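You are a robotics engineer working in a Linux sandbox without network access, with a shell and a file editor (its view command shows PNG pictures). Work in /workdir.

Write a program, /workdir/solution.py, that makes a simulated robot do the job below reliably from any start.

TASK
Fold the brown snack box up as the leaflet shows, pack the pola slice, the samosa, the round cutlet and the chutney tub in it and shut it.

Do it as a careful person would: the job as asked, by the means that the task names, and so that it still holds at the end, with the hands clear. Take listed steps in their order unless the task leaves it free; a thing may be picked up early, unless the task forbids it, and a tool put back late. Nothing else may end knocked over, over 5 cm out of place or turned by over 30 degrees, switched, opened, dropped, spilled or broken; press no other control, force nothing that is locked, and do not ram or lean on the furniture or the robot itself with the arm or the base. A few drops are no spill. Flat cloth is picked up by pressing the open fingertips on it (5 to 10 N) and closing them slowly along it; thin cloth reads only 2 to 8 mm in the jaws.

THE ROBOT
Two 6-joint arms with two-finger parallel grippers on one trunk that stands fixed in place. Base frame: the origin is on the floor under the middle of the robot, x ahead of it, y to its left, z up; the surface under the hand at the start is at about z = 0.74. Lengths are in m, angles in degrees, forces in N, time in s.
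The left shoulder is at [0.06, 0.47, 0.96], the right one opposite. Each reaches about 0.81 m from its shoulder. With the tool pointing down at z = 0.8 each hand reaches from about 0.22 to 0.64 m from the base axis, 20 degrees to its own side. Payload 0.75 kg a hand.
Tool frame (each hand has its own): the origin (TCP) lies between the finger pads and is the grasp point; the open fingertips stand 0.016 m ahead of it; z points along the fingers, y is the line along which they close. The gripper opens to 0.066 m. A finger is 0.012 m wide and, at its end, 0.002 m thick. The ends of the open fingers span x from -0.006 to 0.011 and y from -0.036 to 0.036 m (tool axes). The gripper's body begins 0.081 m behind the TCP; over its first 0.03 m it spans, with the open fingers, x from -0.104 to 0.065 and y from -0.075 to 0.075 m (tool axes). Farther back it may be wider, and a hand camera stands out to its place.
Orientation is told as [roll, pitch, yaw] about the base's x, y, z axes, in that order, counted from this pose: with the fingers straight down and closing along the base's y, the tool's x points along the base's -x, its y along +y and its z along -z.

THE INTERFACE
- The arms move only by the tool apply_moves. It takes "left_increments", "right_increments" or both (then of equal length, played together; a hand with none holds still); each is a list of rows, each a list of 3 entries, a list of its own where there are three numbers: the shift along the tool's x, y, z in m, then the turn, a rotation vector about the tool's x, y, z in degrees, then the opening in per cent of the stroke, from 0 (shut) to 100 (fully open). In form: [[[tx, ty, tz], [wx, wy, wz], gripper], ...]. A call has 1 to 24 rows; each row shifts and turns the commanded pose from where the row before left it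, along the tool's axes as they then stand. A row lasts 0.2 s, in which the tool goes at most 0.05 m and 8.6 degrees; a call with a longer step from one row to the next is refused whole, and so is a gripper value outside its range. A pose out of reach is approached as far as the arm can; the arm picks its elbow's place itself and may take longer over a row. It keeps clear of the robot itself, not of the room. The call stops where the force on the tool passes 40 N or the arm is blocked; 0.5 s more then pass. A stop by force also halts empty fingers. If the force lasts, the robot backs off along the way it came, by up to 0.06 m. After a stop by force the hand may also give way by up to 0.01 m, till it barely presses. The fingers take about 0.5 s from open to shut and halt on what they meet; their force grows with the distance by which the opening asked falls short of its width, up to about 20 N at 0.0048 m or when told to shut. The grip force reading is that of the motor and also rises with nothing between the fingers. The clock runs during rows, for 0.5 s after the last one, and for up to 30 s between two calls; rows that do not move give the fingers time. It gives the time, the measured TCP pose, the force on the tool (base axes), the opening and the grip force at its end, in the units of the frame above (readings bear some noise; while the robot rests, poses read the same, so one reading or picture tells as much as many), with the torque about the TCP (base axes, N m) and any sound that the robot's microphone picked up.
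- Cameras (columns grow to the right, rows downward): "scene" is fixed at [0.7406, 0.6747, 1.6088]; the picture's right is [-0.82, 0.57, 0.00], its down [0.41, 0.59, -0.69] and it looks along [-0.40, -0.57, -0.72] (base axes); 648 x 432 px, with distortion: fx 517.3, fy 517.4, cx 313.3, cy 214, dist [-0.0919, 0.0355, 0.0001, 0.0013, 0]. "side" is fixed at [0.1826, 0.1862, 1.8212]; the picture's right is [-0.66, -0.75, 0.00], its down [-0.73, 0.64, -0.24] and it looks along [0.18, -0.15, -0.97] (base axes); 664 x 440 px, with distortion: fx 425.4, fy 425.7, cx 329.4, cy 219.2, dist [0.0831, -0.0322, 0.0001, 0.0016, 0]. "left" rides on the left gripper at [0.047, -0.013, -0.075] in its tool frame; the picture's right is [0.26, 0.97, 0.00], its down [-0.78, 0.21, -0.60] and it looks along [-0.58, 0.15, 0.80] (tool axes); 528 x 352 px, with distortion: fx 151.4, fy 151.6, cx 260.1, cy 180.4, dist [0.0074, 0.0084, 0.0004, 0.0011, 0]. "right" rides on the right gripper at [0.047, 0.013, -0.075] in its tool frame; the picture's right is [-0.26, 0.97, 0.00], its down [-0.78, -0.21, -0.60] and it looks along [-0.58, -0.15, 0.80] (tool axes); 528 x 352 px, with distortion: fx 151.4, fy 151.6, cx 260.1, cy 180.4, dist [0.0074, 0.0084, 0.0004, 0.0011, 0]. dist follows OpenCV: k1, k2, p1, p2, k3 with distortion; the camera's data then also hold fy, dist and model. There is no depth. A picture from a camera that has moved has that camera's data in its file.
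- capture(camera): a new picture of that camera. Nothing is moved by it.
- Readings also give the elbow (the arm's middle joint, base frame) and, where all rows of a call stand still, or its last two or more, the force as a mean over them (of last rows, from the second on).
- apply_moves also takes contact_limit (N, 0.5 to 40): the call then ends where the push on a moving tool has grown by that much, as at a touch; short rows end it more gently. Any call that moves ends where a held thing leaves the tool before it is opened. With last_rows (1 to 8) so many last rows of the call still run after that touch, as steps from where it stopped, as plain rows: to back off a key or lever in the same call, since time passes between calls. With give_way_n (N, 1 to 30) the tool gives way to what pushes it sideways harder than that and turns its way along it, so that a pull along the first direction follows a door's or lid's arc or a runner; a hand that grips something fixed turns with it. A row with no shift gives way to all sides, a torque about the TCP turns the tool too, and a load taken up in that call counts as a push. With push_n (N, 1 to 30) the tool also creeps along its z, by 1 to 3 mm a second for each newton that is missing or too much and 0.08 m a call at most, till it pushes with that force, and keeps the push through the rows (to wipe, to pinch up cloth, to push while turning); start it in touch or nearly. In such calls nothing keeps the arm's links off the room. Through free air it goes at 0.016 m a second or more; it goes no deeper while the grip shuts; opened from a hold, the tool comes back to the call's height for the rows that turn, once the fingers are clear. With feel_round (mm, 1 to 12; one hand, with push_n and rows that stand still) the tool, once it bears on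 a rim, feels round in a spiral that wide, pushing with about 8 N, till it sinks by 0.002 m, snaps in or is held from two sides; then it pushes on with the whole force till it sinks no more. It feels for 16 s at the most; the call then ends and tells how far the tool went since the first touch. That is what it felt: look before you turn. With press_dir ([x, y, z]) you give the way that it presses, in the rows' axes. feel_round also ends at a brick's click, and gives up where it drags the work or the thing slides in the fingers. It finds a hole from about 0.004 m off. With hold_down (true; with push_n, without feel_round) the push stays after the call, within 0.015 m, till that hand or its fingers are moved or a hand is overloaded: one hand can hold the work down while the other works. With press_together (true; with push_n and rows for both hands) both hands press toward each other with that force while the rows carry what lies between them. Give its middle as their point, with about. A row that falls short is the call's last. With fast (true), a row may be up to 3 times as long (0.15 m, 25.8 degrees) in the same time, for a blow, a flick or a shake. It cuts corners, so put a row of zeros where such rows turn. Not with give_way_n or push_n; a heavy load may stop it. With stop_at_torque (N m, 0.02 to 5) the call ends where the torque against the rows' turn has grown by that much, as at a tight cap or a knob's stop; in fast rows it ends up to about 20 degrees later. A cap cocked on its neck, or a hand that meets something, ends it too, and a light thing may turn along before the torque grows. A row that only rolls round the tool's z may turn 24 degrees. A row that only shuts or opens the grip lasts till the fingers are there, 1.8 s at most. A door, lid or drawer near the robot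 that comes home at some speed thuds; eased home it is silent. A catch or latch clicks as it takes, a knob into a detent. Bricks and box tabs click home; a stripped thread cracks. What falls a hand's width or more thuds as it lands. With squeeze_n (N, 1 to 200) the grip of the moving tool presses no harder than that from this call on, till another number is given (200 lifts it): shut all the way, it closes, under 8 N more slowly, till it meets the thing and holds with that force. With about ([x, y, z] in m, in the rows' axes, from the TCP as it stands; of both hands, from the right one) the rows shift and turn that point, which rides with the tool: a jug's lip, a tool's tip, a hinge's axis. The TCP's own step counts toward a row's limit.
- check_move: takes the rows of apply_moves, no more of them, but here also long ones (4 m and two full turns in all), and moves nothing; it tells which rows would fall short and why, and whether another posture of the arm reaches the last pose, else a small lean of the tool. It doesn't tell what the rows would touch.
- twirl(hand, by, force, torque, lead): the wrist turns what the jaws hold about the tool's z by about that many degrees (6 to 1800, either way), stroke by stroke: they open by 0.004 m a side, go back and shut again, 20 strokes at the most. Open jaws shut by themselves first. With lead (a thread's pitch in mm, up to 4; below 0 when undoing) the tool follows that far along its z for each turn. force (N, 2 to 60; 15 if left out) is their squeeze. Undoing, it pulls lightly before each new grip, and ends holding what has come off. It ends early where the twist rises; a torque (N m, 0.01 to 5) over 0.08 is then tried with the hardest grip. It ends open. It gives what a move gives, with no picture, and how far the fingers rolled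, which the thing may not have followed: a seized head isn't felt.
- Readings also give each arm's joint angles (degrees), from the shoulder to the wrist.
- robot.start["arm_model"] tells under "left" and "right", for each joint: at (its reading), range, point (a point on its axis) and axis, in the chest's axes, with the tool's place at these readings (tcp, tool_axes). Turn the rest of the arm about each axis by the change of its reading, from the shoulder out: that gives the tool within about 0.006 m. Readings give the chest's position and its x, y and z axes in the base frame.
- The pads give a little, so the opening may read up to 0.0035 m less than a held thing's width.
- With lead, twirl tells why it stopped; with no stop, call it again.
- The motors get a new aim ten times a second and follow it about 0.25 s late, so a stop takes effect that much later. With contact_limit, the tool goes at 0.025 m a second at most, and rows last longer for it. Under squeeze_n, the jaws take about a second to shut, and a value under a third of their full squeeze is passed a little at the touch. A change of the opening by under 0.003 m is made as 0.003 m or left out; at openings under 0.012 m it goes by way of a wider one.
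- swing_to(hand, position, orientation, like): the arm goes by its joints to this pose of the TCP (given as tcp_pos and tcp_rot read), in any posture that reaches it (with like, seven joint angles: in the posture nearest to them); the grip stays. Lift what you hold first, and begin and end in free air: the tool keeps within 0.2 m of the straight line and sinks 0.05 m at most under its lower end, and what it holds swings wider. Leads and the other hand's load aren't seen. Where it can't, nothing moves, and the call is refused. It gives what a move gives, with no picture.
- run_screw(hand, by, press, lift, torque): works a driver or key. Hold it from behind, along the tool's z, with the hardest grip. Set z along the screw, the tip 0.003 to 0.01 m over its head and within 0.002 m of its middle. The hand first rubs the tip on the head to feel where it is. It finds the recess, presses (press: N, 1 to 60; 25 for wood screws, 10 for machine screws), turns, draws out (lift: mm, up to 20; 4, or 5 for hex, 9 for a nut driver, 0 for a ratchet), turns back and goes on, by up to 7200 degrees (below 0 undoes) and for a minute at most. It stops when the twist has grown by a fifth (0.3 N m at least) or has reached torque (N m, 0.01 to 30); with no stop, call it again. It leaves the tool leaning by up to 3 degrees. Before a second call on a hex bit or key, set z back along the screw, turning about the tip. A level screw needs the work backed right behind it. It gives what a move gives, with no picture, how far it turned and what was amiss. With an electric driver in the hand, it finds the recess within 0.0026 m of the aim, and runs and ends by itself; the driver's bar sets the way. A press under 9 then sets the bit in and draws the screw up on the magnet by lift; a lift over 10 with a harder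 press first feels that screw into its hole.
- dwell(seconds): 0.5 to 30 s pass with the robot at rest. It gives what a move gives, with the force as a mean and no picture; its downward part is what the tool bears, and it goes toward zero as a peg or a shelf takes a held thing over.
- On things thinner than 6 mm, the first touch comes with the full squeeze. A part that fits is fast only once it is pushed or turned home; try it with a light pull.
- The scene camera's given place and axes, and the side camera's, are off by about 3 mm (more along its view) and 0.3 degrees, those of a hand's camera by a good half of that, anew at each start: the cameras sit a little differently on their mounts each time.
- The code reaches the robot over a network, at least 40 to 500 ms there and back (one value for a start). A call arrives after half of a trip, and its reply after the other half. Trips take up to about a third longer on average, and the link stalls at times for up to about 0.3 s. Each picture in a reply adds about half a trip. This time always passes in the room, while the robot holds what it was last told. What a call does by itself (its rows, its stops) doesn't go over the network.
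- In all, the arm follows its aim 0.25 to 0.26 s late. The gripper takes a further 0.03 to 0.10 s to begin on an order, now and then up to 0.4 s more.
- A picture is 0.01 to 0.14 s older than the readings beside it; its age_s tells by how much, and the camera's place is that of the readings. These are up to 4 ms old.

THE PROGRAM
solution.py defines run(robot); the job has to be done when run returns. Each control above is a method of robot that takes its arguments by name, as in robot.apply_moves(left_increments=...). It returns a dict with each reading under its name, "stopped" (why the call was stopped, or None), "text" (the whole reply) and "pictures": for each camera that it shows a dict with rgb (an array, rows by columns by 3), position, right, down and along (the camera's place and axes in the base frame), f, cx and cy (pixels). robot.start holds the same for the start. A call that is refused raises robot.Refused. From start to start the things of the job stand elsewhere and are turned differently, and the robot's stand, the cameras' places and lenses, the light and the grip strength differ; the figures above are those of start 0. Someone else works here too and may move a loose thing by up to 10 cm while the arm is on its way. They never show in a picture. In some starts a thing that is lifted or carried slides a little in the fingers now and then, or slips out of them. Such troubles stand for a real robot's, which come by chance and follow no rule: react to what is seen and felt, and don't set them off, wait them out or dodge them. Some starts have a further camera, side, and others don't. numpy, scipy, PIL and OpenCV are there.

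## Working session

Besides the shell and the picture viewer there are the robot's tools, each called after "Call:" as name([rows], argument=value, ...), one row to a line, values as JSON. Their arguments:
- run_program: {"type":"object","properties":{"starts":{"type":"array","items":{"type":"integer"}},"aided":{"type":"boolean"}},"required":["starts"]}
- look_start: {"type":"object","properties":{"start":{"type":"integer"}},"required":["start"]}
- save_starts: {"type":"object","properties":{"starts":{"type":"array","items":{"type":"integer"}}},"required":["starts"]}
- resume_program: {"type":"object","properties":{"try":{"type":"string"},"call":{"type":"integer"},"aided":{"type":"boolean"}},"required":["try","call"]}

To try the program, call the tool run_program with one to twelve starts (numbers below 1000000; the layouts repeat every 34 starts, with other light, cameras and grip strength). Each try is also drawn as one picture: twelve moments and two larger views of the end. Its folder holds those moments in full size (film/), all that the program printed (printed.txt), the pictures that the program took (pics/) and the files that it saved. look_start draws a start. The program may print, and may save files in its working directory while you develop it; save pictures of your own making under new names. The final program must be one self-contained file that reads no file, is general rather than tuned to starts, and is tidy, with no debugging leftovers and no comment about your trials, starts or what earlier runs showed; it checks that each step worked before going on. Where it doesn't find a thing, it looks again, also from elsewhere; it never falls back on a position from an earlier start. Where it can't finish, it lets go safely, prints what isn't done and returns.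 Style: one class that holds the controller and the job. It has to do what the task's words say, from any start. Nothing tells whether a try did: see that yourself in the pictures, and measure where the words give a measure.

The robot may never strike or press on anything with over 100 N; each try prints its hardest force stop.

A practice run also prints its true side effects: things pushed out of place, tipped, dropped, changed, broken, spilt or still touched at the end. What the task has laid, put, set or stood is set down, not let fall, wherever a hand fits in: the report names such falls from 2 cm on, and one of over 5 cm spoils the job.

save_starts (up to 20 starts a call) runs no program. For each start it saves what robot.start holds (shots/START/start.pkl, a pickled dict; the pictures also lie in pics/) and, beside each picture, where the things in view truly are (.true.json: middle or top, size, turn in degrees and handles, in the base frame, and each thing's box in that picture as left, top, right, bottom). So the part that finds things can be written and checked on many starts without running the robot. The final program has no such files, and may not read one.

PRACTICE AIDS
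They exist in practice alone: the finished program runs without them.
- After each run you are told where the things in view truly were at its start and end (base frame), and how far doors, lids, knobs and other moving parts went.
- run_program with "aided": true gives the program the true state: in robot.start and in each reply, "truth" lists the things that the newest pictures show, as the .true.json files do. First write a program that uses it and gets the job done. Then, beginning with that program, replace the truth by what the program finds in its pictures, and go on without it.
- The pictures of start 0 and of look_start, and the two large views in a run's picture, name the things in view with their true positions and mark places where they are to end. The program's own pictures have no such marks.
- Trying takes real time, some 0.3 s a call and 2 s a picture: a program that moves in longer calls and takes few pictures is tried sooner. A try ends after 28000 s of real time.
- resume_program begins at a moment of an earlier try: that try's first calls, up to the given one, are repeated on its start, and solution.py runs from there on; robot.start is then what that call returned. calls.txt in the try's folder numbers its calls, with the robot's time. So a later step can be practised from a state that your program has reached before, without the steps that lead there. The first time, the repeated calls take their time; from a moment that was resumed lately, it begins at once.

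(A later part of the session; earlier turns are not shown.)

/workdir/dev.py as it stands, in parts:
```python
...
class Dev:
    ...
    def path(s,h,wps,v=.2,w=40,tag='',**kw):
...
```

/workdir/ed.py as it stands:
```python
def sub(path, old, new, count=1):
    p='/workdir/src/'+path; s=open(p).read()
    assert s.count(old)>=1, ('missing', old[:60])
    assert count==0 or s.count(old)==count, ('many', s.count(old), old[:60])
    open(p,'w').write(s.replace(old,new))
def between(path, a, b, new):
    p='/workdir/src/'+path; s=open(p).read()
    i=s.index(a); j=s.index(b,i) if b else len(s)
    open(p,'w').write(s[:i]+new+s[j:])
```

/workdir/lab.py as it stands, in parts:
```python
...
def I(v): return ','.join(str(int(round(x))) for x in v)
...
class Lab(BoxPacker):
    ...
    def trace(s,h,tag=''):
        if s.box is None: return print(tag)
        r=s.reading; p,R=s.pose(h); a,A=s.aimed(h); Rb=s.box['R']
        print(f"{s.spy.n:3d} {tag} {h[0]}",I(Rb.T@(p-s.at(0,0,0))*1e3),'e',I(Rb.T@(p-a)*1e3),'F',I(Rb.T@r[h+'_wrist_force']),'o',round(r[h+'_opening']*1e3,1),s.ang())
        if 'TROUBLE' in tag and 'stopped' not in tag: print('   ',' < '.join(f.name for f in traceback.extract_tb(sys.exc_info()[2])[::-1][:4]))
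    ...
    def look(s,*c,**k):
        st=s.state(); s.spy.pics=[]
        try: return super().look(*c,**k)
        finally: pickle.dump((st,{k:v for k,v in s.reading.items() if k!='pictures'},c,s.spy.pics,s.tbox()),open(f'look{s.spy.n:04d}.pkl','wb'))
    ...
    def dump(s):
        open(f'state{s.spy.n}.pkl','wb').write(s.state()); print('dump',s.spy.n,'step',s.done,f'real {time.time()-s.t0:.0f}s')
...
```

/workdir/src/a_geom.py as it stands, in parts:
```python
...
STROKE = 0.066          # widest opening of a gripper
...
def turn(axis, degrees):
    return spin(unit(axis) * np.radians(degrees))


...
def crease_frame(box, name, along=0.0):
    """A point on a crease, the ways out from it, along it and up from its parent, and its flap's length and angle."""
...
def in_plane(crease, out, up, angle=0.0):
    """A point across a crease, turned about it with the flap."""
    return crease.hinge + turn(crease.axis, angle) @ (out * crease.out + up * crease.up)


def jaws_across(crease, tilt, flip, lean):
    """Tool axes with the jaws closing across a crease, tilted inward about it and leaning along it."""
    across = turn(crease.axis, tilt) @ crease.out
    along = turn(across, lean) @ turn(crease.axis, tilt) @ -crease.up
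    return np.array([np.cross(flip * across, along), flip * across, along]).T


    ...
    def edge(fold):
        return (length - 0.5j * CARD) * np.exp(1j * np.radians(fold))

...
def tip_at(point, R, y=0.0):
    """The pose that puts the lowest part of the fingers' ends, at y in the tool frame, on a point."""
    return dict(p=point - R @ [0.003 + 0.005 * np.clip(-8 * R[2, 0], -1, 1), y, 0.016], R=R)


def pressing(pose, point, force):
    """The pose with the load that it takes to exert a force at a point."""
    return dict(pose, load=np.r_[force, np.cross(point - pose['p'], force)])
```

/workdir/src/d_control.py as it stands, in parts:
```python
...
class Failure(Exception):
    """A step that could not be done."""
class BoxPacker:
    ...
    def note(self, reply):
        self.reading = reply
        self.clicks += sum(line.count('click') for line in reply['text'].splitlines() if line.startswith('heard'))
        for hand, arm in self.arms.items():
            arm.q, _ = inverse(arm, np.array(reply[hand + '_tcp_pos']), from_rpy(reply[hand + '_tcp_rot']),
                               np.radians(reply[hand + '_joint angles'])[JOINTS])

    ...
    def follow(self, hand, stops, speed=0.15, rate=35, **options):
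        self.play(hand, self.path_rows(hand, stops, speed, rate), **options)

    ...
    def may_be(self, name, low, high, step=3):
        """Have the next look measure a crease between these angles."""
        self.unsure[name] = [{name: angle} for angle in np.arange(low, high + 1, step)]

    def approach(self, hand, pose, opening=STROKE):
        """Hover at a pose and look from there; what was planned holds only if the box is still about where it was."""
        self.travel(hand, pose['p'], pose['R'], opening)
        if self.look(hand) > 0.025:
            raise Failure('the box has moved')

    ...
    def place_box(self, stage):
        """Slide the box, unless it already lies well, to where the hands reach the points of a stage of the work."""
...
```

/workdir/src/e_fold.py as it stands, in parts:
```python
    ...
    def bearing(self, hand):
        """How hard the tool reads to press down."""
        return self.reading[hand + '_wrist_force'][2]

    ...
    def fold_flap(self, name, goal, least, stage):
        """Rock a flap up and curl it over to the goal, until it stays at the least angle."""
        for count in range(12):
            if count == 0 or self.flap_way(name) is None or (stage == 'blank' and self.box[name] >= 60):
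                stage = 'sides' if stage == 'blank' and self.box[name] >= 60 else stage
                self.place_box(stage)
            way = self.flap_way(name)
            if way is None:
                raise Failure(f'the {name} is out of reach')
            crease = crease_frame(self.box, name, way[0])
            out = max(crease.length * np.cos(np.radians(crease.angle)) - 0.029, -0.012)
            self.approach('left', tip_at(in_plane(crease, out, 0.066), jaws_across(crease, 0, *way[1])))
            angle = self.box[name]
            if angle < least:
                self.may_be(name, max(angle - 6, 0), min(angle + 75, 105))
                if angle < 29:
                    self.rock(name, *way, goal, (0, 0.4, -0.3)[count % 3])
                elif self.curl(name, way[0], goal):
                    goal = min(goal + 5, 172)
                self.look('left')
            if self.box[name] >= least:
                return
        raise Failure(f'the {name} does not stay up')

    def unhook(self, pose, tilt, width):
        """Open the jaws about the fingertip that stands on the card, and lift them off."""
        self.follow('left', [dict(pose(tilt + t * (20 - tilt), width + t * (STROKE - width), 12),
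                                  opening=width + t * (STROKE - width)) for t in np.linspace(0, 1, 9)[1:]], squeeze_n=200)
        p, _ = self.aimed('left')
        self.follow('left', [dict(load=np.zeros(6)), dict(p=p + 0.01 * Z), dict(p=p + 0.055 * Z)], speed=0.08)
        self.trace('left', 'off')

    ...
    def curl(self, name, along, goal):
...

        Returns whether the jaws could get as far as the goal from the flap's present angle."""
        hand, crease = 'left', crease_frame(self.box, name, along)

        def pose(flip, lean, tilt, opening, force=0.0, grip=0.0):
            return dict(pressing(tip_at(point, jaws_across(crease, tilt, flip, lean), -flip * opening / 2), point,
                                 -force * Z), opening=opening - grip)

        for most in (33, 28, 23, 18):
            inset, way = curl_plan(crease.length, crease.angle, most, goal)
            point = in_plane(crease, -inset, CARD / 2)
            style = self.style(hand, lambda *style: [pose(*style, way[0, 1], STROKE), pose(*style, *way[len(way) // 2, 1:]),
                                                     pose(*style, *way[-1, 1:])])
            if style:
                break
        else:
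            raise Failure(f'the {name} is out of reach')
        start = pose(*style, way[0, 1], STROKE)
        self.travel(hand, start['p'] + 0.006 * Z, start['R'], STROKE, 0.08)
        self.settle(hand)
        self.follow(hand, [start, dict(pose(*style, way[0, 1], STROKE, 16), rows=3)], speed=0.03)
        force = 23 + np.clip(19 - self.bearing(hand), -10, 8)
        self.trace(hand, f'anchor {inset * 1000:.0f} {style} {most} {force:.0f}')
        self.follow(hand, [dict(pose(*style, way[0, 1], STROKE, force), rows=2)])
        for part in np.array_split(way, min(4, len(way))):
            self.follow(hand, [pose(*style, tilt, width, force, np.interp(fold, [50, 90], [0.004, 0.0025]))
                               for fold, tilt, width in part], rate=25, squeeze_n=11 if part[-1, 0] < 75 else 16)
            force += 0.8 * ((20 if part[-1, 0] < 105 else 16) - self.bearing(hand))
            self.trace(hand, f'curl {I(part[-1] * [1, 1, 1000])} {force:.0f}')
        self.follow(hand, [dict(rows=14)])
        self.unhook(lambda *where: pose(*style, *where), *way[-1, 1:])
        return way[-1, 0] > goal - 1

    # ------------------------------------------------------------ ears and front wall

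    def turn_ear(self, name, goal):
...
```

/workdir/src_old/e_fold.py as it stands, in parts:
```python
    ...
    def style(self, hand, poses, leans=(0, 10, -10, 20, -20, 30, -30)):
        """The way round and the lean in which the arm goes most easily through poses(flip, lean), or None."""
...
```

```bash
cd /workdir; cat src/a_geom.py; cat ob.sh o.sh ed.py
```

```text
import functools
from types import SimpleNamespace

import cv2
import numpy as np
from scipy.spatial import ConvexHull
from scipy.spatial.transform import Rotation

X, Y, Z = np.eye(3)
TABLE = 0.74            # height of the table top
CARD = 0.003            # thickness of the card
STROKE = 0.066          # widest opening of a gripper
DOWN = np.diag([-1.0, 1.0, -1.0])


# ---------------------------------------------------------------- geometry

def unit(v):
    v = np.asarray(v, float)
    return v / np.maximum(np.linalg.norm(v, axis=-1, keepdims=True), 1e-12)


def spin(vector):
    """Rotation matrix of a rotation vector in radians."""
    return Rotation.from_rotvec(vector).as_matrix()


def turn(axis, degrees):
    return spin(unit(axis) * np.radians(degrees))


def rotvec(matrix):
    return Rotation.from_matrix(matrix).as_rotvec()


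def from_rpy(angles):
    return Rotation.from_euler('xyz', angles, degrees=True).as_matrix() @ DOWN


def _panels():
    """The blank's panels: parent, a point of the crease, the way out from it, outline (flat, mm)."""
    def mirrored(half):
        return half + [(-x, y) for x, y in reversed(half)]

    table = {
        'base': (None, (0, 0), (0, 1), mirrored([(96.5, -101.5), (96.5, 101.5)])),
        'front': ('base', (0, -101.5), (0, -1), mirrored([(96.5, -149.5), (96.5, -101.5)])),
        'top': ('front', (0, -149.5), (0, -1), mirrored([(93.5, -156), (93.5, -149.5)])),
        'inner': ('top', (0, -156), (0, -1), mirrored([(90.5, -202.5), (93.5, -156)])),
        'back': ('base', (0, 101.5), (0, 1), mirrored([(96.5, 101.5), (96.5, 149.5)])),
        'lid': ('back', (0, 149.5), (0, 1), mirrored([(92, 149.5), (92, 343.5)])),
        'tuck': ('lid', (0, 343.5), (0, 1), mirrored([(85.5, 343.5), (75.5, 383.5)])),
    }
    for s, tag in ((-1, 'near'), (1, 'far')):
        for name, parent, crease, out, outline in (
                ('side', 'base', (96.5, 0), (1, 0), [(96.5, -98.5), (144, -98.5), (144, 98.5), (96.5, 98.5)]),
                ('front ear', tag + ' side', (120, -98.5), (0, -1),
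                 [(99.5, -157.5), (133, -157.5), (142, -137), (142, -98.5), (99.5, -98.5)]),
                ('back ear', tag + ' side', (120, 98.5), (0, 1),
                 [(99.5, 98.5), (142, 98.5), (142, 135), (132, 154.5), (99.5, 154.5)]),
                ('wing', 'lid', (92, 250), (1, 0),
                 [(92, 156.5), (101, 159.5), (110, 167), (121, 181), (131.5, 200), (131.5, 320.5), (92, 336.5)])):
            points = [(s * x, y) for x, y in outline][::s]
            table[f'{tag} {name}'] = (parent, (s * crease[0], crease[1]), (s * out[0], out[1]), points)

    def lift(points):
        points = np.array(points, float)
        return np.concatenate([points, np.zeros(points.shape[:-1] + (1,))], -1)

    return {name: dict(parent=parent, crease=lift(crease) / 1000, out=lift(out), axis=np.cross(lift(out), Z),
                       outline=lift(outline) / 1000)
            for name, (parent, crease, out, outline) in table.items()}


PANELS = _panels()
NAMES = list(PANELS)
CREASES = NAMES[1:]
BOX_SIZE = 6 + len(CREASES)


def _chain(name):
    return [] if name == 'base' else _chain(PANELS[name]['parent']) + [name]


MOVED_BY = np.array([[crease in _chain(name) for crease in CREASES] for name in NAMES])


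def panel_frames(box):
    """Rotation and shift that take each panel from the flat blank to its place in the base frame."""
    frames = {'base': (box['R'], box['p'])}
    for name in CREASES:
        panel = PANELS[name]
        R, t = frames[panel['parent']]
        fold = turn(panel['axis'], box[name])
        frames[name] = (R @ fold, t + R @ (panel['crease'] - fold @ panel['crease']))
    return frames


def flat_box(x, y, yaw):
    return dict({name: 0.0 for name in CREASES}, p=np.array([x, y, TABLE + CARD / 2]), R=turn(Z, yaw))


def moved_box(box, change):
    moved = dict(box, p=box['p'] + change[:3], R=spin(change[3:6]) @ box['R'])
    moved.update({name: box[name] + np.degrees(angle) for name, angle in zip(CREASES, change[6:])})
    return moved


def yaw_of(R):
    return np.degrees(np.arctan2(R[1, 0], R[0, 0]))


def _rim_samples(step=0.006):
    """Points along all panel edges and slots: panel, place, outward normal, panel joined there (or -1)."""
    rows = []

    def along(index, a, b, joined):
        length = np.linalg.norm(b - a)
        count = max(1, int(length / step))
        for t in (np.arange(count) + 0.5) / count:
            point = a + t * (b - a)
            normal = np.cross(unit(b - a), Z)
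            rows.append((index, point, normal, joined(point + 0.001 * normal)))

    def neighbour(point):
        for index, name in enumerate(NAMES):
            if cv2.pointPolygonTest(PANELS[name]['outline'][:, :2].astype('f') * 1000,
                                    tuple(point[:2] * 1000), False) > 0:
                return index
        return -1

    for index, name in enumerate(NAMES):
        outline = PANELS[name]['outline']
        for a, b in zip(outline, np.roll(outline, -1, 0)):
            along(index, a, b, neighbour)
    for s in (-1, 1):
        slot = np.array([[-18, -2.2, 0], [-18, 2.2, 0], [18, 2.2, 0], [18, -2.2, 0]]) / 1000 + [s * 0.053, -0.095, 0]
        for a, b in zip(slot, np.roll(slot, -1, 0)):
            along(0, a, b, lambda point: -2)
    index, point, normal, joined = (np.array(column) for column in zip(*rows))
    tab = (index == NAMES.index('inner')) & (normal[:, 1] < -0.9) & (abs(abs(point[:, 0]) - 0.0525) < 0.017)
    point[tab, 1] -= 0.003
    return index, point, normal, joined


RIM_PANEL, RIM_POINT, RIM_NORMAL, RIM_JOINED = _rim_samples()


def card_points(box):
    """Points along the edges of all panels and half way in from them, in the base frame."""
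    points = []
    for name, (R, t) in panel_frames(box).items():
        rim = RIM_POINT[RIM_PANEL == NAMES.index(name)]
        points.append(np.r_[rim, (rim[::2] + rim.mean(0)) / 2] @ R.T + t)
    return np.concatenate(points)


FINGER = np.array([(x, y, z) for xs, ys, z in (((-2, 8), (0, 2), 16), ((-15, 25), (5, 26), -40),
                                               ((-17, 31), (6, 29), -55), ((-10, 24), (7, 29), -66))
                   for x in xs for y in ys]) / 1000


def finger_points(side, opening):
    """Corners of one finger in the tool frame."""
    return (FINGER + [0, opening / 2, 0]) * [1, side, 1]


HAND = np.array([(x, y, z) for z in (-0.081, -0.111)
                 for x, y in ((-0.104, -0.03), (-0.104, 0.03), (0.065, -0.04), (0.065, 0.04),
                              (-0.02, -0.075), (-0.02, 0.075), (0.03, -0.075), (0.03, 0.075))])
FINGER_FACES = ConvexHull(FINGER).equations
HAND_FACES = ConvexHull(np.r_[HAND, HAND * [0.7, 1, 1] - 0.06 * Z]).equations


def hand_gap(pose, opening, points):
    """About how far the nearest of these points is from the fingers and the gripper's body."""
    local = (points - pose['p']) @ pose['R']
    folded = np.c_[local[:, 0], abs(local[:, 1]) - opening / 2, local[:, 2]]
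    return min((where @ faces[:, :3].T + faces[:, 3]).max(1).min()
               for where, faces in ((folded, FINGER_FACES), (local, HAND_FACES)))


def crease_frame(box, name, along=0.0):
    """A point on a crease, the ways out from it, along it and up from its parent, and its flap's length and angle."""
    panel = PANELS[name]
    R, t = panel_frames(box)[panel['parent']]
    return SimpleNamespace(hinge=t + R @ (panel['crease'] + along * panel['axis']), out=R @ panel['out'],
                           axis=R @ panel['axis'], up=R[:, 2], angle=box[name],
                           length=((panel['outline'] - panel['crease']) @ panel['out']).max())


def in_plane(crease, out, up, angle=0.0):
    """A point across a crease, turned about it with the flap."""
    return crease.hinge + turn(crease.axis, angle) @ (out * crease.out + up * crease.up)


def jaws_across(crease, tilt, flip, lean):
    """Tool axes with the jaws closing across a crease, tilted inward about it and leaning along it."""
    across = turn(crease.axis, tilt) @ crease.out
    along = turn(across, lean) @ turn(crease.axis, tilt) @ -crease.up
    return np.array([np.cross(flip * across, along), flip * across, along]).T


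def curl_plan(length, angle, most, goal):
    """How far inside a crease one fingertip stands, and the flap's angle, tool's tilt and opening that curl it."""
    def edge(fold):
        return (length - 0.5j * CARD) * np.exp(1j * np.radians(fold))

    inset = min(STROKE - 0.005 - edge(angle).real, 0.045)
    foot = -inset + 0.5j * CARD
    overlap, way = (edge(angle) - foot).imag + 0.002, []
    for fold in np.linspace(angle, goal, 2 + int((goal - angle) / 6)):
        span = edge(fold) - foot
        tilt = np.degrees(np.angle(span) - np.arcsin(min(overlap / abs(span), 1)))
        tilt = min(most, max(tilt, np.interp(fold, [min(angle, 55), 110], [-2, most])))
        jaw = np.exp(1j * np.radians(tilt))
        width = (span / jaw).real - 0.09 * (span / jaw).imag
        if fold - tilt > 85:
            face = np.exp(1j * np.radians(fold - 90))
            width = (CARD / 2 - (foot / face).real) / (jaw / face).real
            if way and ((span / jaw).real < 0.005 or abs(foot + width * jaw) < 0.012):
                break
        way.append((fold, tilt, width))
    return inset, np.array(way)


def tip_at(point, R, y=0.0):
    """The pose that puts the lowest part of the fingers' ends, at y in the tool frame, on a point."""
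    return dict(p=point - R @ [0.003 + 0.005 * np.clip(-8 * R[2, 0], -1, 1), y, 0.016], R=R)


def pressing(pose, point, force):
    """The pose with the load that it takes to exert a force at a point."""
    return dict(pose, load=np.r_[force, np.cross(point - pose['p'], force)])


#!/bin/bash
# usage: ob.sh N [keep-regex] [from] [max lines]
for r in $(ls -d runs/* | tail -$1); do echo "#### $r"; sed -n "/${3:-.}/,\$p" $r/out.txt | grep -E "==|TROUBLE|BADFIT|!!|~~|GAVE|DONE|dump|Error|${2:-zzz}" | cut -c1-150 | head -${4:-60}; tail -3 $r/printed.txt; done
#!/bin/bash
r=$(ls -d runs/* | tail -1); cat $r/out.txt | cut -c1-${1:-330}
def sub(path, old, new, count=1):
    p='/workdir/src/'+path; s=open(p).read()
    assert s.count(old)>=1, ('missing', old[:60])
    assert count==0 or s.count(old)==count, ('many', s.count(old), old[:60])
    open(p,'w').write(s.replace(old,new))
def between(path, a, b, new):
    p='/workdir/src/'+path; s=open(p).read()
    i=s.index(a); j=s.index(b,i) if b else len(s)
    open(p,'w').write(s[:i]+new+s[j:])
```

```bash
cd /workdir; sed -n '/raising the sides/,/turning the ears/p' runs/079_start17/out.txt | cut -c1-130 | grep -E "curl|anchor|off|FIT" | tail -32; cat runs/099_start17/out.txt | cut -c1-170 | head -30
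```

```text
 87 anchor 42 (1, 10) 33 26 l 86,-2,21 e 0,-1,-2 F -1,2,16 o 65.9 fs=65 T=404,257,0
 89 curl 86,18,56 30 l 75,-2,25 e -1,-1,-2 F 6,-3,14 o 52.9 fs=89
 90 curl 110,33,44 31 l 63,-2,27 e -1,-2,-2 F 8,-2,16 o 41.3 fs=113
 91 curl 134,33,31 23 l 58,-2,23 e -1,-2,-2 F 5,-3,26 o 28.1 fs=136 ffe=-2 fbe=-2 T=403,257,0
 92 curl 158,33,19 21 l 57,-1,21 e 3,-1,0 F 6,-3,18 o 19.3 fs=138 ffe=-8 fbe=-8 T=396,259,-1
 95 off l 80,-3,84 e 0,-2,0 F 0,-1,-3 o 65.9 fs=80 ffe=0 fbe=0 T=391,259,-1
 98 FIT 282 0.77 d -1,0 -0.2 fs=83/80
100 FIT 48 0.69 d 0,1 -0.3 
104 FIT 48 0.80 d 0,3 -0.8 
107 FIT 104 0.75 d -2,1 -0.4 
115 off l -117,-4,85 e 1,-1,1 F 0,1,-3 o 65.7 
118 FIT 326 0.79 d -1,1 -0.4 ns=0/0
121 FIT 87 0.69 d -1,1 -0.5 
127 off l -118,-4,84 e 0,-1,0 F 0,0,-2 o 65.9 T=443,260,-2
130 FIT 332 0.82 d -2,0 0.4 ns=0/0
133 FIT 92 0.73 d -2,0 0.3 
143 off l -118,-3,85 e 0,0,0 F 0,1,-2 o 65.9 T=445,259,-2
146 FIT 338 0.81 d -2,0 0.1 ns=12/13
149 FIT 95 0.75 d -2,0 -0.1 
155 off l -120,-4,84 e 0,-1,0 F 0,0,-3 o 65.9 ns=27 T=442,258,-2
158 FIT 319 0.80 d -1,0 -0.2 ns=28/27
161 FIT 80 0.73 d -1,0 -0.5 
171 off l -118,-3,84 e 2,0,0 F -1,0,-3 o 65.9 ns=64 T=445,256,-2
174 FIT 299 0.82 d -2,1 0.2 ns=65/64
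177 FIT 78 0.73 d -1,1 0.1 
183 anchor 40 (-1, 0) 33 27 l -88,-4,21 e 0,-1,-1 F -2,2,15 o 65.7 
185 curl 89,20,53 24 l -77,-4,26 e -1,-1,-1 F -3,2,24 o 51.7 ns=88 T=444,256,-2
186 curl 112,33,41 19 l -66,-4,27 e -1,-1,-1 F -3,2,22 o 37.9 ns=114
187 curl 135,33,29 16 l -63,-4,24 e -3,-1,-1 F -5,1,20 o 27.2 ns=131
188 curl 158,33,18 12 l -64,-4,23 e -9,-1,2 F -9,3,21 o 18.6 ns=139 nfe=-5 nbe=-5
191 off l -82,-4,86 e 0,-1,1 F 0,1,-2 o 65.9 ns=82 fs=80 nfe=-1 nbe=-1 T=452,256,-1
194 FIT 297 0.79 d -2,1 -0.3 ns=83/82
342 FIT 99 0.83 d -1,0 0.2 top=54/45!
348 roll 66 r 4,-116,43 e 1,-1,0 F -3,-5,1 o 65.8 
349 roll 66 r 0,-102,56 e -3,8,4 F 1,-2,-4 o 65.9 front=54
350 roll 66 r -1,-96,63 e -4,7,4 F -1,-5,-4 o 65.9 front=65
351 roll 66 r -1,-90,67 e -4,5,3 F -3,-8,-1 o 65.9 front=75
352 roll 66 r -2,-84,69 e -5,5,3 F -3,-9,0 o 65.9 front=85 ffe=90
353 roll 66 r -2,-79,69 e -5,2,1 F -4,-12,2 o 65.9 front=92 top=42 nfe=99 ffe=98
354 roll 66 r -1,-86,74 e -4,3,1 F 3,-3,-1 o 65.9 front=93 ns=81 nfe=118 ffe=112
355 roll 53 r 1,-90,72 e -2,4,4 F 2,-2,-2 o 53.6 front=95 ns=79 fs=80 nfe=122 ffe=124 T=374,95,0
356 roll 50 r 1,-89,70 e -2,3,3 F -4,-11,2 o 50.3 front=93 nfe=106 ffe=108
357 roll 48 r 1,-86,67 e -2,3,2 F -4,-9,4 o 47.6 inner=32 nfe=109 ffe=111
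358 roll 46 r 1,-84,65 e -2,3,3 F -4,-8,7 o 47.0 top=40 inner=40 nfe=110
359 roll 44 r 1,-82,65 e -2,2,6 F -5,-7,10 o 44.2 top=37 inner=51 ns=81 fs=81 ffe=110
360 roll 42 r 1,-79,67 e -2,3,10 F -6,-8,16 o 41.9 top=36 inner=55
361 roll 40 r 1,-79,67 e -2,4,15 F -7,-8,18 o 41.2 top=38 ns=82 fs=82 T=374,96,0
362 roll 0 r 6,-84,69 e 3,1,22 F -4,-4,21 o 0.0 front=92 top=60 inner=29 ns=84 fs=84 nfe=114 ffe=116
363 roll 0 r 5,-84,69 e 2,5,27 F -1,0,15 o 0.0 
364 roll 0 r 5,-84,69 e 2,10,29 F 1,2,15 o 0.0 
365 roll 0 r 5,-85,69 e 2,14,31 F 1,5,15 o 0.0 inner=30
366 work 0 0 g17.7 [91.8 60.2 30.9|84.8 84.9] g18 r 5,-85,69 e 2,13,31 F 2,5,15 o 0.0 
368 off [41.4 44.9 36.8|82.1 80.7] g0 r 5,-101,113 e 2,-3,0 F 2,4,-2 o 65.9 front=41 top=45 inner=37 ns=82 fs=81 nfe=84 ffe=84
369 FIT 101 0.83 d 0,0 0.4 front=41/41 top=45/45 inner=35/37
```

```bash
cd /workdir; cat > /tmp/e.py <<'EOF'
from ed import *
sub('e_fold.py','''    # ------------------------------------------------------------ ears and front wall
''','''    def press_over(self, name, goal):
        """Sweep a standing flap on with the back of the shut fingers, and press it down to the goal."""
        def pose(fold, flip, lean, off=0.0, up=0.0, effort=1.0):
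            crease = crease_frame(self.box, name, along)
            tilt = np.interp(fold, [85, 125], [10, 15])
            reach = np.interp(fold, [85, 115, 150], [0.04, 0.037, 0.036])
            off += 0.002 + (crease.length - reach) * np.tan(np.radians(max(0, tilt + 113 - fold)))
            point = in_plane(crease, reach, -CARD / 2 - off, fold) + up * Z
            force = effort * np.interp(fold, [85, 110, 135, 150], [0, 5, 9, 16]) * turn(crease.axis, max(fold, 145)) @ crease.up
            return dict(pressing(tip_at(point, jaws_across(crease, tilt, flip, lean)), point, force), opening=0)

        def way(*style):
            return ([pose(self.box[name], *style, 0.006, up, 0) for up in (0.035, 0)]
                    + [pose(fold, *style) for fold in np.linspace(self.box[name], goal, 10)])

        hand = 'left'
        for along in (0, 0.035, -0.035):
            if style := self.style(hand, way):
                break
        else:
            raise Failure(f'the {name} is out of reach')
        self.approach(hand, way(*style)[0])
        stops = way(*style)
        self.may_be(name, self.box[name] - 6, 105)
        self.follow(hand, [dict(opening=0, rows=3), stops[1]], speed=0.08, squeeze_n=200)
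        for stop in stops[2:]:
            self.follow(hand, [dict(stop, rows=2)], speed=0.05)
            self.trace(hand, 'over')
        self.follow(hand, [dict(rows=12)])
        self.trace(hand, 'dwell')
        self.follow(hand, [pose(fold, *style, 0.002, 0.002, 0) for fold in (135, 120, 105, 90)]
                    + [stops[0], dict(opening=STROKE, rows=3)], speed=0.08)
        self.trace(hand, 'off')
        self.look(hand)

    # ------------------------------------------------------------ ears and front wall
''')
EOF
python3 /tmp/e.py; cat > solution.py <<'EOF'
import sys; sys.path.insert(0,'/workdir')
from lab import *
def run(robot):
    s=Lab(robot,'079_start17',194)
    s.press_over('near side',155)
    s.place_box('sides')
    s.press_over('far side',155)
    s.dump()
EOF
cat src/c_arm.py | sed -n 1,113p | grep -n "^def \|^[A-Z]" 
```

```text
3:HANDS = ('left', 'right')
4:JOINTS = [0, 1, 3, 4, 5, 6]
5:STIFFNESS = np.array([60.0, 280, 220, 42, 100, 10])             # N m per radian
6:LAG = np.radians([0.22, 0.72, 0.45, 0.2, 0.2, 0.36])            # by which friction keeps a joint behind
7:PLATFORM = (0.195, 0.88)                                        # front edge and top of the robot's stand
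8:ARM_DOUBT = np.r_[[0.02, 0.02, 0.02, 0.04, 0.04, 0.04], [0.004] * 3, [0.012] * 3, [0.0018] * 3, [0.003] * 3]
11:def make_arm(start, hand):
26:def forward(arm, q):
37:def inverse(arm, p, R, q):
50:def true_pose(arm, q):
57:def joints_for(arm, p, R, q):
64:def allowed(arm, q, p, R, bend):
72:def posture(arm, p, R, bend=22):
82:def track(arm, poses, bend=22):
99:def give(arm, q, load):
110:def cross_matrix(v):
```

Call:
resume_program(try="runs/079_start17", call=194, aided=true)

```text
start 17: the program ran to its end; ended at 385 s after 44 calls; force stops 0; side effects: none; picture: runs/100_start17/film.png
truly, at the start (base frame, m): brown snack box middle [0.393, 0.122, 0.741], turned 32.0 degrees; pola slice middle [0.539, -0.193, 0.761], turned -101.0 degrees; brown snack box inside top [0.392, 0.124, 0.743], turned 32.0 degrees; samosa middle [0.458, -0.177, 0.759], turned -101.0 degrees; round cutlet middle [0.375, -0.16, 0.759], turned 79.0 degrees; chutney tub middle [0.294, -0.144, 0.761], turned -101.0 degrees; small white board middle [0.416, -0.169, 0.745], turned -101.0 degrees; brown snack box left front ear middle [0.358, -0.05, 0.741], turned to -0.0 degrees (shut 90.0, open 0.0); brown snack box left side middle [0.291, 0.058, 0.741], turned to 0.0 degrees (shut 90.0, open 0.0); brown snack box back wall middle [0.327, 0.229, 0.741], turned to -0.0 degrees (shut 90.0, open 0.0); brown snack box left back ear middle [0.225, 0.165, 0.741], turned to 0.0 degrees (shut 90.0, open 0.0); brown snack box inner wall middle [0.488, -0.031, 0.741], turned to 0.0 degrees (shut 90.0, open 0.0); brown snack box wall top middle [0.474, -0.008, 0.741], turned to -0.0 degrees (shut 90.0, open 0.0); brown snack box front wall middle [0.46, 0.015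, 0.741], turned to -0.0 degrees (shut 90.0, open 0.0); brown snack box right side middle [0.496, 0.186, 0.741], turned to 0.0 degrees (shut 90.0, open 0.0); brown snack box right back ear middle [0.429, 0.292, 0.741], turned to 0.0 degrees (shut 90.0, open 0.0)
truly, at the end (base frame, m): brown snack box middle [0.354, 0.266, 0.742], turned -6.0 degrees; pola slice middle [0.539, -0.193, 0.761], turned -101.0 degrees; brown snack box inside top [0.354, 0.267, 0.743], turned -6.0 degrees; samosa middle [0.458, -0.177, 0.759], turned -101.0 degrees; round cutlet middle [0.375, -0.16, 0.759], turned 79.0 degrees; chutney tub middle [0.294, -0.144, 0.761], turned -101.0 degrees; brown snack box right side middle [0.453, 0.254, 0.765], turned to 80.4 degrees (shut 90.0, open 0.0); brown snack box right back ear middle [0.467, 0.379, 0.765], turned to 0.3 degrees (shut 90.0, open 0.0); brown snack box right front ear middle [0.439, 0.128, 0.765], turned to -0.1 degrees (shut 90.0, open 0.0); brown snack box back wall middle [0.368, 0.391, 0.742], turned to -0.0 degrees (shut 90.0, open 0.0); brown snack box front wall middle [0.339, 0.141, 0.742], turned to 0.1 degrees (shut 90.0, open 0.0); snack box leaflet middle [0.731, 0.106, 0.873], turned -86.0 degrees; brown snack box wall top middle [0.336, 0.114, 0.742], turned to -0.1 degrees (shut 90.0, open 0.0); brown snack box right lid wing middle [0.492, 0.501, 0.742], turned to 0.1 degrees (shut 90.0, open 0.0); brown snack box inner wall middle [0.333, 0.087, 0.742], turned to -0.0 degrees (shut 90.0, open 0.0); brown snack box left side middle [0.254, 0.277, 0.765], turned to 81.1 degrees (shut 90.0, open 0.0)
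truly, parts that move: brown snack box left front ear turns from 90 (shut) to 0 (open) degrees: -0 at the start, -14.4 to 0.4 on the way, -1 at the end; brown snack box left side turns from 90 (shut) to 0 (open) degrees: 0 at the start, 0 to 143 on the way, 81.1 at the end; brown snack box back wall turns from 90 (shut) to 0 (open) degrees: -0 at the start, -0 to 0.2 on the way, -0 at the end; brown snack box left back ear turns from 90 (shut) to 0 (open) degrees: 0 at the start, -14.7 to 0.4 on the way, -1.4 at the end; brown snack box inner wall turns from 90 (shut) to 0 (open) degrees: 0 at the start, 0 to 0 on the way, -0 at the end; brown snack box wall top turns from 90 (shut) to 0 (open) degrees: -0 at the start, -0.1 to -0 on the way, -0.1 at the end; brown snack box front wall turns from 90 (shut) to 0 (open) degrees: -0 at the start, -0 to 0.6 on the way, 0.1 at the end; brown snack box right side turns from 90 (shut) to 0 (open) degrees: 0 at the start, 0 to 139.3 on the way, 80.4 at the end
```

```bash
cd /workdir; ./o.sh 150 | head -50
```

```text
198 FIT 291 0.76 d -2,1 -0.3 
200 over l -109,-3,56 e -1,0,0 F -3,2,1 o 0.0 
201 over l -103,-4,58 e -2,-1,1 F -4,2,1 o 0.0 T=454,256,-1
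202 over l -94,-4,58 e 1,-1,1 F -4,3,4 o 0.0 ns=92
203 over l -86,-4,57 e 2,-1,2 F -3,1,5 o 0.0 ns=102
204 over l -79,-3,54 e 3,0,1 F -4,0,5 o 0.0 ns=112
205 over l -73,-3,51 e 4,0,0 F -4,1,3 o 0.0 ns=120
206 over l -67,-2,46 e 4,1,0 F -5,1,3 o 0.0 ns=123 T=460,257,-1
207 over l -62,0,42 e 5,3,-1 F -5,1,4 o 0.0 ns=124 T=468,259,0
208 over l -55,4,36 e 9,7,-3 F -4,2,6 o 0.0 ns=126 T=478,261,1
209 over l -55,5,30 e 6,8,-5 F -5,2,4 o 0.0 ns=124 T=485,262,2
210 dwell l -54,5,30 e 7,8,-5 F -4,1,3 o 0.0 
211 off l -116,-3,91 e -1,0,1 F 3,-2,-1 o 65.5 ns=82 T=492,261,2
214 FIT 277 0.81 d -2,1 0.4 ns=80/82
214 place sides 410,265 0.000 now 0.057 l -156,1,91 e -1,0,1 F 3,-2,-1 o 65.5 
216 FIT 55 0.62 d 0,1 0.6 
217 grip near side 0 (-1, 0) l -100,-2,38 e -2,1,-1 F -1,2,2 o 2.2 ns=88 T=491,261,3
220 FIT 79 0.73 d -1,1 0.7 
222 FIT 49 0.76 d 0,3 -0.3 
224 over l 110,-4,56 e 0,-1,0 F 4,-2,-2 o 0.0 ns=82 T=414,258,-1
225 over l 103,-4,57 e 0,-1,1 F 6,-3,-2 o 0.0 T=409,258,-1
226 over l 96,-5,58 e 0,-2,1 F 6,-2,0 o 0.0 fs=81 T=404,259,-2
227 over l 89,-5,59 e 0,-2,3 F 5,-1,2 o 0.0 fs=90
228 over l 81,-5,56 e -2,-2,3 F 3,-1,4 o 0.0 fs=101
229 over l 70,-6,48 e -7,-3,-3 F 4,-2,3 o 0.0 fs=118
230 over l 62,-7,42 e -10,-4,-5 F 5,-2,1 o 0.0 fs=125 T=399,259,-2
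231 over l 56,-7,38 e -12,-4,-5 F 3,0,2 o 0.0 T=390,260,-3
232 over l 44,-7,24 e -20,-4,-16 F 2,-1,4 o 0.0 fs=122 T=363,263,-6
233 over l 41,-6,19 e -20,-3,-16 F 0,0,2 o 0.0 fs=126 T=361,264,-6
234 dwell l 40,-5,18 e -21,-2,-17 F 1,0,4 o 0.0 T=359,264,-6
235 off l 116,-6,91 e 0,-3,2 F 3,-1,-2 o 65.5 fs=80 T=354,266,-6
238 FIT 234 0.85 d -2,1 -0.4 fs=79/80
dump 238 step 2 real 33s
```

```bash
cd /workdir; grep -l "dwell" runs/*/calls.txt | head -20; grep -h "dwell" runs/*/calls.txt | head -10; grep -hE "^ *[0-9]+ (curl 1[45]|off)" runs/0[6-7]*/out.txt | grep -oE "(curl [0-9]+|off)|[nf]s=[0-9]+" | tr '\n' ' ' | grep -oE "curl 1[0-9]+ [nf]s=[0-9]+ off [nf]s=[0-9]+" | awk '{print $3,$5}' | sed 's/[nf]s=//g' | sort -n | uniq -c | tr '\n' ';'
```

```text
runs/003_start0/calls.txt
runs/007_start3/calls.txt
runs/009_start6/calls.txt
runs/010_start3/calls.txt
runs/012_start3/calls.txt
runs/013_start3/calls.txt
runs/014_start3/calls.txt
runs/015_start3/calls.txt
runs/017_start3/calls.txt
runs/021_start3/calls.txt
runs/032_start3/calls.txt
runs/033_start3/calls.txt
runs/058_start3/calls.txt
runs/062_start3/calls.txt
runs/073_start17/calls.txt
5 7.0 s dwell
36 50.2 s dwell
37 60.9 s dwell
38 71.6 s dwell
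3 5.9 s dwell
4 8.6 s dwell
42 62.4 s dwell
43 66.1 s dwell
67 95.5 s dwell
68 99.2 s dwell
      1 118 67;      1 124 82;      1 126 80;      1 127 80;      1 130 76;      1 132 80;      1 135 82;      1 137 86;      1 138 80;      1 138 84;      1 139 82;      1 139 87;      3 140 83;      1 140 88;      1 141 83;      1 141 87;
```

```bash
cd /workdir; grep -h "dwell" runs/0{07,09,10,12,13,14,15}*/calls.txt | head -30 | tr '\n' ';'; echo; head -c 1500 runs/007_start3/printed.txt; grep -lE "off.*[nf]s=8[6-8]" runs/0[6-7]*/out.txt; for f in runs/0[6-7]*/out.txt; do grep -B5 -E "off.*[nf]s=8[678]" $f | cut -c1-110 | head -12; done | head -40
```

```text
36 50.2 s dwell;37 60.9 s dwell;38 71.6 s dwell;3 5.9 s dwell;4 8.6 s dwell;42 62.4 s dwell;43 66.1 s dwell;67 95.5 s dwell;68 99.2 s dwell;44 64.2 s dwell;45 67.9 s dwell;35 55.8 s dwell;36 59.5 s dwell;46 65.8 s dwell;34 48.0 s dwell;
runs/064_start0/out.txt
runs/069_start0/out.txt
runs/078_start8/out.txt
152 anchor 45 (1, 0) 33 1 l 79,0,24 e -1,3,-3 F 0,-1,15 o 64.7 
154 curl 99,26,53 l 68,1,25 e 0,4,-4 F 4,-6,10 o 49.5 fs=104 T=357,127,22
155 curl 121,33,39 l 59,1,24 e 0,4,-3 F 1,-3,20 o 36.3 fs=129
156 curl 144,33,29 l 58,1,22 e 3,4,-2 F 3,-3,19 o 28.9 fs=139 ffe=-8 fbe=-8
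157 curl 161,33,19 l 60,1,22 e 9,4,1 F 6,-4,21 o 20.3 fs=145 ffe=-19 fbe=-19
160 off l 76,-4,81 e -1,-1,-4 F 0,0,-3 o 65.9 fs=87 ffe=-10 fbe=-10 T=351,124,21
--
253 anchor 45 (-1, 0) 33 4 l -77,-3,25 e 2,0,-2 F 0,-1,12 o 65.1 
255 curl 102,28,52 l -67,-2,27 e 0,1,-2 F -2,0,21 o 49.9 ns=103 T=408,229,1
256 curl 125,33,37 l -58,-2,24 e 0,1,-3 F -2,-1,22 o 34.3 ns=130
257 curl 143,33,29 l -57,-2,22 e -2,1,-2 F -5,1,25 o 28.5 ns=140 nfe=-13 nbe=-13
258 curl 161,33,19 l -57,-2,22 e -7,1,0 F -8,3,28 o 21.1 ns=146 nfe=-21 nbe=-21
145 anchor 43 (1, 0) 33 28 l 81,-2,19 e -3,1,-4 F 1,1,14 o 65.9 fs=71 T=406,255,0
147 curl 94,23,54 34 l 67,-2,25 e -5,1,-3 F 7,-4,13 o 52.3 fs=100 T=405,255,0
148 curl 117,33,40 32 l 56,-2,24 e -5,1,-4 F 6,-3,18 o 36.3 fs=130 T=404,255,0
149 curl 141,33,29 27 l 54,-2,22 e -3,1,-2 F 8,-2,22 o 30.0 fs=141 ffe=-12 fbe=-12
150 curl 164,33,16 22 l 55,-2,23 e 4,1,2 F 9,-3,22 o 18.3 fs=147 ffe=-22 fbe=-22 T=403,256,0
153 off l 78,-6,83 e -1,-3,-1 F 0,0,-4 o 65.9 fs=87 ffe=-13 fbe=-14 T=400,255,0
146 anchor 45 (1, 0) 33 28 l 81,-3,23 e 0,0,-2 F -2,0,14 o 65.8 fs=70 T=409,262,0
148 curl 92,22,56 33 l 69,-3,26 e -2,0,-2 F 8,-5,14 o 55.4 fs=92 T=406,263,0
149 curl 116,33,42 30 l 57,-3,25 e -4,0,-3 F 8,-5,20 o 38.3 fs=120 T=406,264,0
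150 curl 140,33,31 25 l 53,-3,23 e -3,0,-2 F 6,-3,22 o 29.3 fs=137 ffe=-5 fbe=-5
151 curl 164,33,17 21 l 54,-3,24 e 4,0,3 F 10,-5,21 o 16.5 fs=144 ffe=-14 fbe=-14 T=404,264,0
154 off l 76,-4,83 e -1,-1,-2 F 0,0,-2 o 65.5 fs=86 ffe=-7 fbe=-7 T=400,265,0
```

```bash
cd /workdir; cat > /tmp/e.py <<'EOF'
from ed import *
between('e_fold.py','    def press_over(','    # ------------------------------------------------------------ ears and front wall','')
between('e_fold.py','''        def pose(flip, lean, tilt, opening, force=0.0, grip=0.0):''','''        for most in (33, 28''','''        def pose(flip, lean, tilt, opening, force=0.0, grip=0.0, push=0.0):
            stand = pressing(tip_at(point, jaws_across(crease, tilt, flip, lean), -flip * opening / 2), point, -force * Z)
            outer = point + opening * turn(crease.axis, tilt) @ crease.out
            shove = pressing(stand, outer, -push * (Z + 0.3 * crease.out))['load'] - pressing(stand, point, -push * Z)['load']
            return dict(stand, load=stand['load'] + shove, opening=opening - grip)

''')
between('e_fold.py','''        for part in np.array_split(way, min(4, len(way))):''','''        self.unhook(lambda *where''','''        for part in np.array_split(way, min(5, len(way))):
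            self.follow(hand, [pose(*style, tilt, width, force, np.interp(fold, [50, 90], [0.004, 0.0025]),
                                    np.interp(fold, [115, 150], [0, 12])) for fold, tilt, width in part],
                        rate=25, squeeze_n=11 if part[-1, 0] < 75 else 16 if part[-1, 0] < 130 else 200)
            force += 0.8 * ((28 if 'side' in name and goal > 150 and part[-1, 0] > 105 else 20) - self.bearing(hand))
            self.trace(hand, f'curl {I(part[-1] * [1, 1, 1000])} {force:.0f}')
        self.follow(hand, [dict(rows=14)])
        self.trace(hand, 'dwell')
        if getattr(self, 'long', 0): self.note(self.robot.dwell(seconds=25)); self.trace(hand, 'long')
''')
sub('a_geom.py','inset = min(STROKE - 0.005 - edge(angle).real, 0.045)','inset = min(STROKE - 0.005 - edge(angle).real, length + 0.003)')
EOF
python3 /tmp/e.py; cat > solution.py <<'EOF'
import sys; sys.path.insert(0,'/workdir')
from lab import *
def run(robot):
    s=Lab(robot,'079_start17',194)
    s.box['near side']=s.box['far side']=80
    s.fold_flap('near side',160,81,'sides')
    s.long=1
    s.fold_flap('far side',160,83,'sides')
    s.dump()
EOF
sed -i 's/for count in range(12):/for count in range(getattr(self, "COUNT", 12)):/' src/e_fold.py; sed -i 's/    s.box\[.near side.\]=/    s.COUNT=2; s.box["near side"]=/' solution.py
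```

```text
(no output)
```

Call:
resume_program(try="runs/079_start17", call=194, aided=true)

```text
start 17: the program crashed; ended at 388 s after 26 calls; force stops 1, the hardest at 44 N; side effects: snack box right side is still touched; picture: runs/101_start17/film.png
truly, at the start (base frame, m): brown snack box middle [0.393, 0.122, 0.741], turned 32.0 degrees; pola slice middle [0.539, -0.193, 0.761], turned -101.0 degrees; brown snack box inside top [0.392, 0.124, 0.743], turned 32.0 degrees; samosa middle [0.458, -0.177, 0.759], turned -101.0 degrees; round cutlet middle [0.375, -0.16, 0.759], turned 79.0 degrees; chutney tub middle [0.294, -0.144, 0.761], turned -101.0 degrees; small white board middle [0.416, -0.169, 0.745], turned -101.0 degrees; brown snack box left front ear middle [0.358, -0.05, 0.741], turned to -0.0 degrees (shut 90.0, open 0.0); brown snack box left side middle [0.291, 0.058, 0.741], turned to 0.0 degrees (shut 90.0, open 0.0); brown snack box back wall middle [0.327, 0.229, 0.741], turned to -0.0 degrees (shut 90.0, open 0.0); brown snack box left back ear middle [0.225, 0.165, 0.741], turned to 0.0 degrees (shut 90.0, open 0.0); brown snack box inner wall middle [0.488, -0.031, 0.741], turned to 0.0 degrees (shut 90.0, open 0.0); brown snack box wall top middle [0.474, -0.008, 0.741], turned to -0.0 degrees (shut 90.0, open 0.0); brown snack box front wall middle [0.46, 0.015, 0.741], turned to -0.0 degrees (shut 90.0, open 0.0); brown snack box right side middle [0.496, 0.186, 0.741], turned to 0.0 degrees (shut 90.0, open 0.0); brown snack box right back ear middle [0.429, 0.292, 0.741], turned to 0.0 degrees (shut 90.0, open 0.0)
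truly, at the end (base frame, m): brown snack box middle [0.405, 0.26, 0.741], turned -2.0 degrees; pola slice middle [0.539, -0.193, 0.761], turned -101.0 degrees; brown snack box inside top [0.405, 0.262, 0.743], turned -2.0 degrees; samosa middle [0.458, -0.177, 0.759], turned -101.0 degrees; round cutlet middle [0.375, -0.16, 0.759], turned 79.0 degrees; chutney tub middle [0.294, -0.144, 0.761], turned -101.0 degrees; brown snack box right side middle [0.482, 0.258, 0.756], turned to 143.2 degrees (shut 90.0, open 0.0); brown snack box right back ear middle [0.496, 0.377, 0.769], turned to -38.7 degrees (shut 90.0, open 0.0); brown snack box right front ear middle [0.49, 0.136, 0.771], turned to -38.7 degrees (shut 90.0, open 0.0); brown snack box back wall middle [0.408, 0.386, 0.742], turned to 0.1 degrees (shut 90.0, open 0.0); brown snack box front wall middle [0.401, 0.134, 0.742], turned to 0.4 degrees (shut 90.0, open 0.0); brown snack box left side middle [0.305, 0.263, 0.765], turned to 81.6 degrees (shut 90.0, open 0.0); brown snack box wall top middle [0.4, 0.107, 0.742], turned to -0.1 degrees (shut 90.0, open 0.0); brown snack box inner wall middle [0.4, 0.08, 0.742], turned to -0.1 degrees (shut 90.0, open 0.0); brown snack box left back ear middle [0.308, 0.388, 0.765], turned to -1.4 degrees (shut 90.0, open 0.0); brown snack box left front ear middle [0.301, 0.135, 0.765], turned to -1.1 degrees (shut 90.0, open 0.0)
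truly, parts that move: brown snack box left front ear turns from 90 (shut) to 0 (open) degrees: -0 at the start, -1.1 to -0 on the way, -1.1 at the end; brown snack box left side turns from 90 (shut) to 0 (open) degrees: 0 at the start, 0 to 89 on the way, 81.6 at the end; brown snack box back wall turns from 90 (shut) to 0 (open) degrees: -0 at the start, -0 to 0.2 on the way, 0.1 at the end; brown snack box left back ear turns from 90 (shut) to 0 (open) degrees: 0 at the start, -1.4 to 0 on the way, -1.4 at the end; brown snack box inner wall turns from 90 (shut) to 0 (open) degrees: 0 at the start, -0.1 to 0 on the way, -0.1 at the end; brown snack box wall top turns from 90 (shut) to 0 (open) degrees: -0 at the start, -0.1 to -0 on the way, -0.1 at the end; brown snack box front wall turns from 90 (shut) to 0 (open) degrees: -0 at the start, -0 to 0.5 on the way, 0.4 at the end; brown snack box right side turns from 90 (shut) to 0 (open) degrees: 0 at the start, 0 to 157.7 on the way, 143.2 at the end
Traceback (most recent call last):
  File "solution.py", line 8, in run
    s.fold_flap('far side',160,83,'sides')
    ~~~~~~~~~~~^^^^^^^^^^^^^^^^^^^^^^^^^^^
  File "ALL", line 1198, in fold_flap
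  File "ALL", line 1285, in curl
  File "ALL", line 1207, in unhook
  File "ALL", line 844, in follow
  File "ALL", line 816, in play
lab.Failure: the left arm was stopped
```

```bash
cd /workdir; ./o.sh 150 | head -50
```

```text
194 place sides 410,265 0.000 now 0.023 l -89,-3,86 e 0,-1,1 F 0,1,-2 o 65.9 
196 FIT 59 0.63 d 0,1 -0.0 
197 grip near side 0 (-1, 0) l -99,-1,38 e -1,2,-1 F 1,-1,5 o 2.1 ns=89 T=451,257,-1
200 FIT 79 0.73 d -1,2 0.6 
203 FIT 77 0.67 d -2,1 0.8 
206 FIT 60 0.66 d -2,2 0.4 
211 anchor 50 (1, 10) 33 27 l 75,-1,26 e 1,0,-1 F 1,0,15 o 65.2 ns=82 fs=80 T=412,258,-1
213 curl 93,22,61 30 l 68,0,28 e 0,0,-1 F 6,-2,15 o 58.0 fs=94
214 curl 109,33,52 39 l 59,-1,29 e -1,0,-2 F 6,-4,17 o 48.3 fs=112
215 curl 126,33,41 40 l 55,-1,27 e 0,0,-1 F 10,-3,27 o 39.9 fs=124
216 curl 143,33,33 38 l 52,-1,24 e 1,0,-1 F 10,-2,31 o 31.4 fs=140 ffe=-10 fbe=-10
217 curl 160,33,22 37 l 50,-1,23 e 4,0,1 F 13,-3,29 o 23.2 fs=148 ffe=-24 fbe=-24 T=410,259,-1
218 dwell l 47,0,21 e 1,0,-1 F 11,-3,30 o 19.7 fs=156 ffe=-62 fbe=-62 T=408,259,-1
219 long l 45,0,21 e -1,1,-1 F 7,-1,35 o 18.8 fs=158 ffe=-69 fbe=-69 T=406,259,-1
   !! 220 apply_moves stopped in row 2 (left hand): the force on the tool passed its limit at 44 N (the readings []
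```

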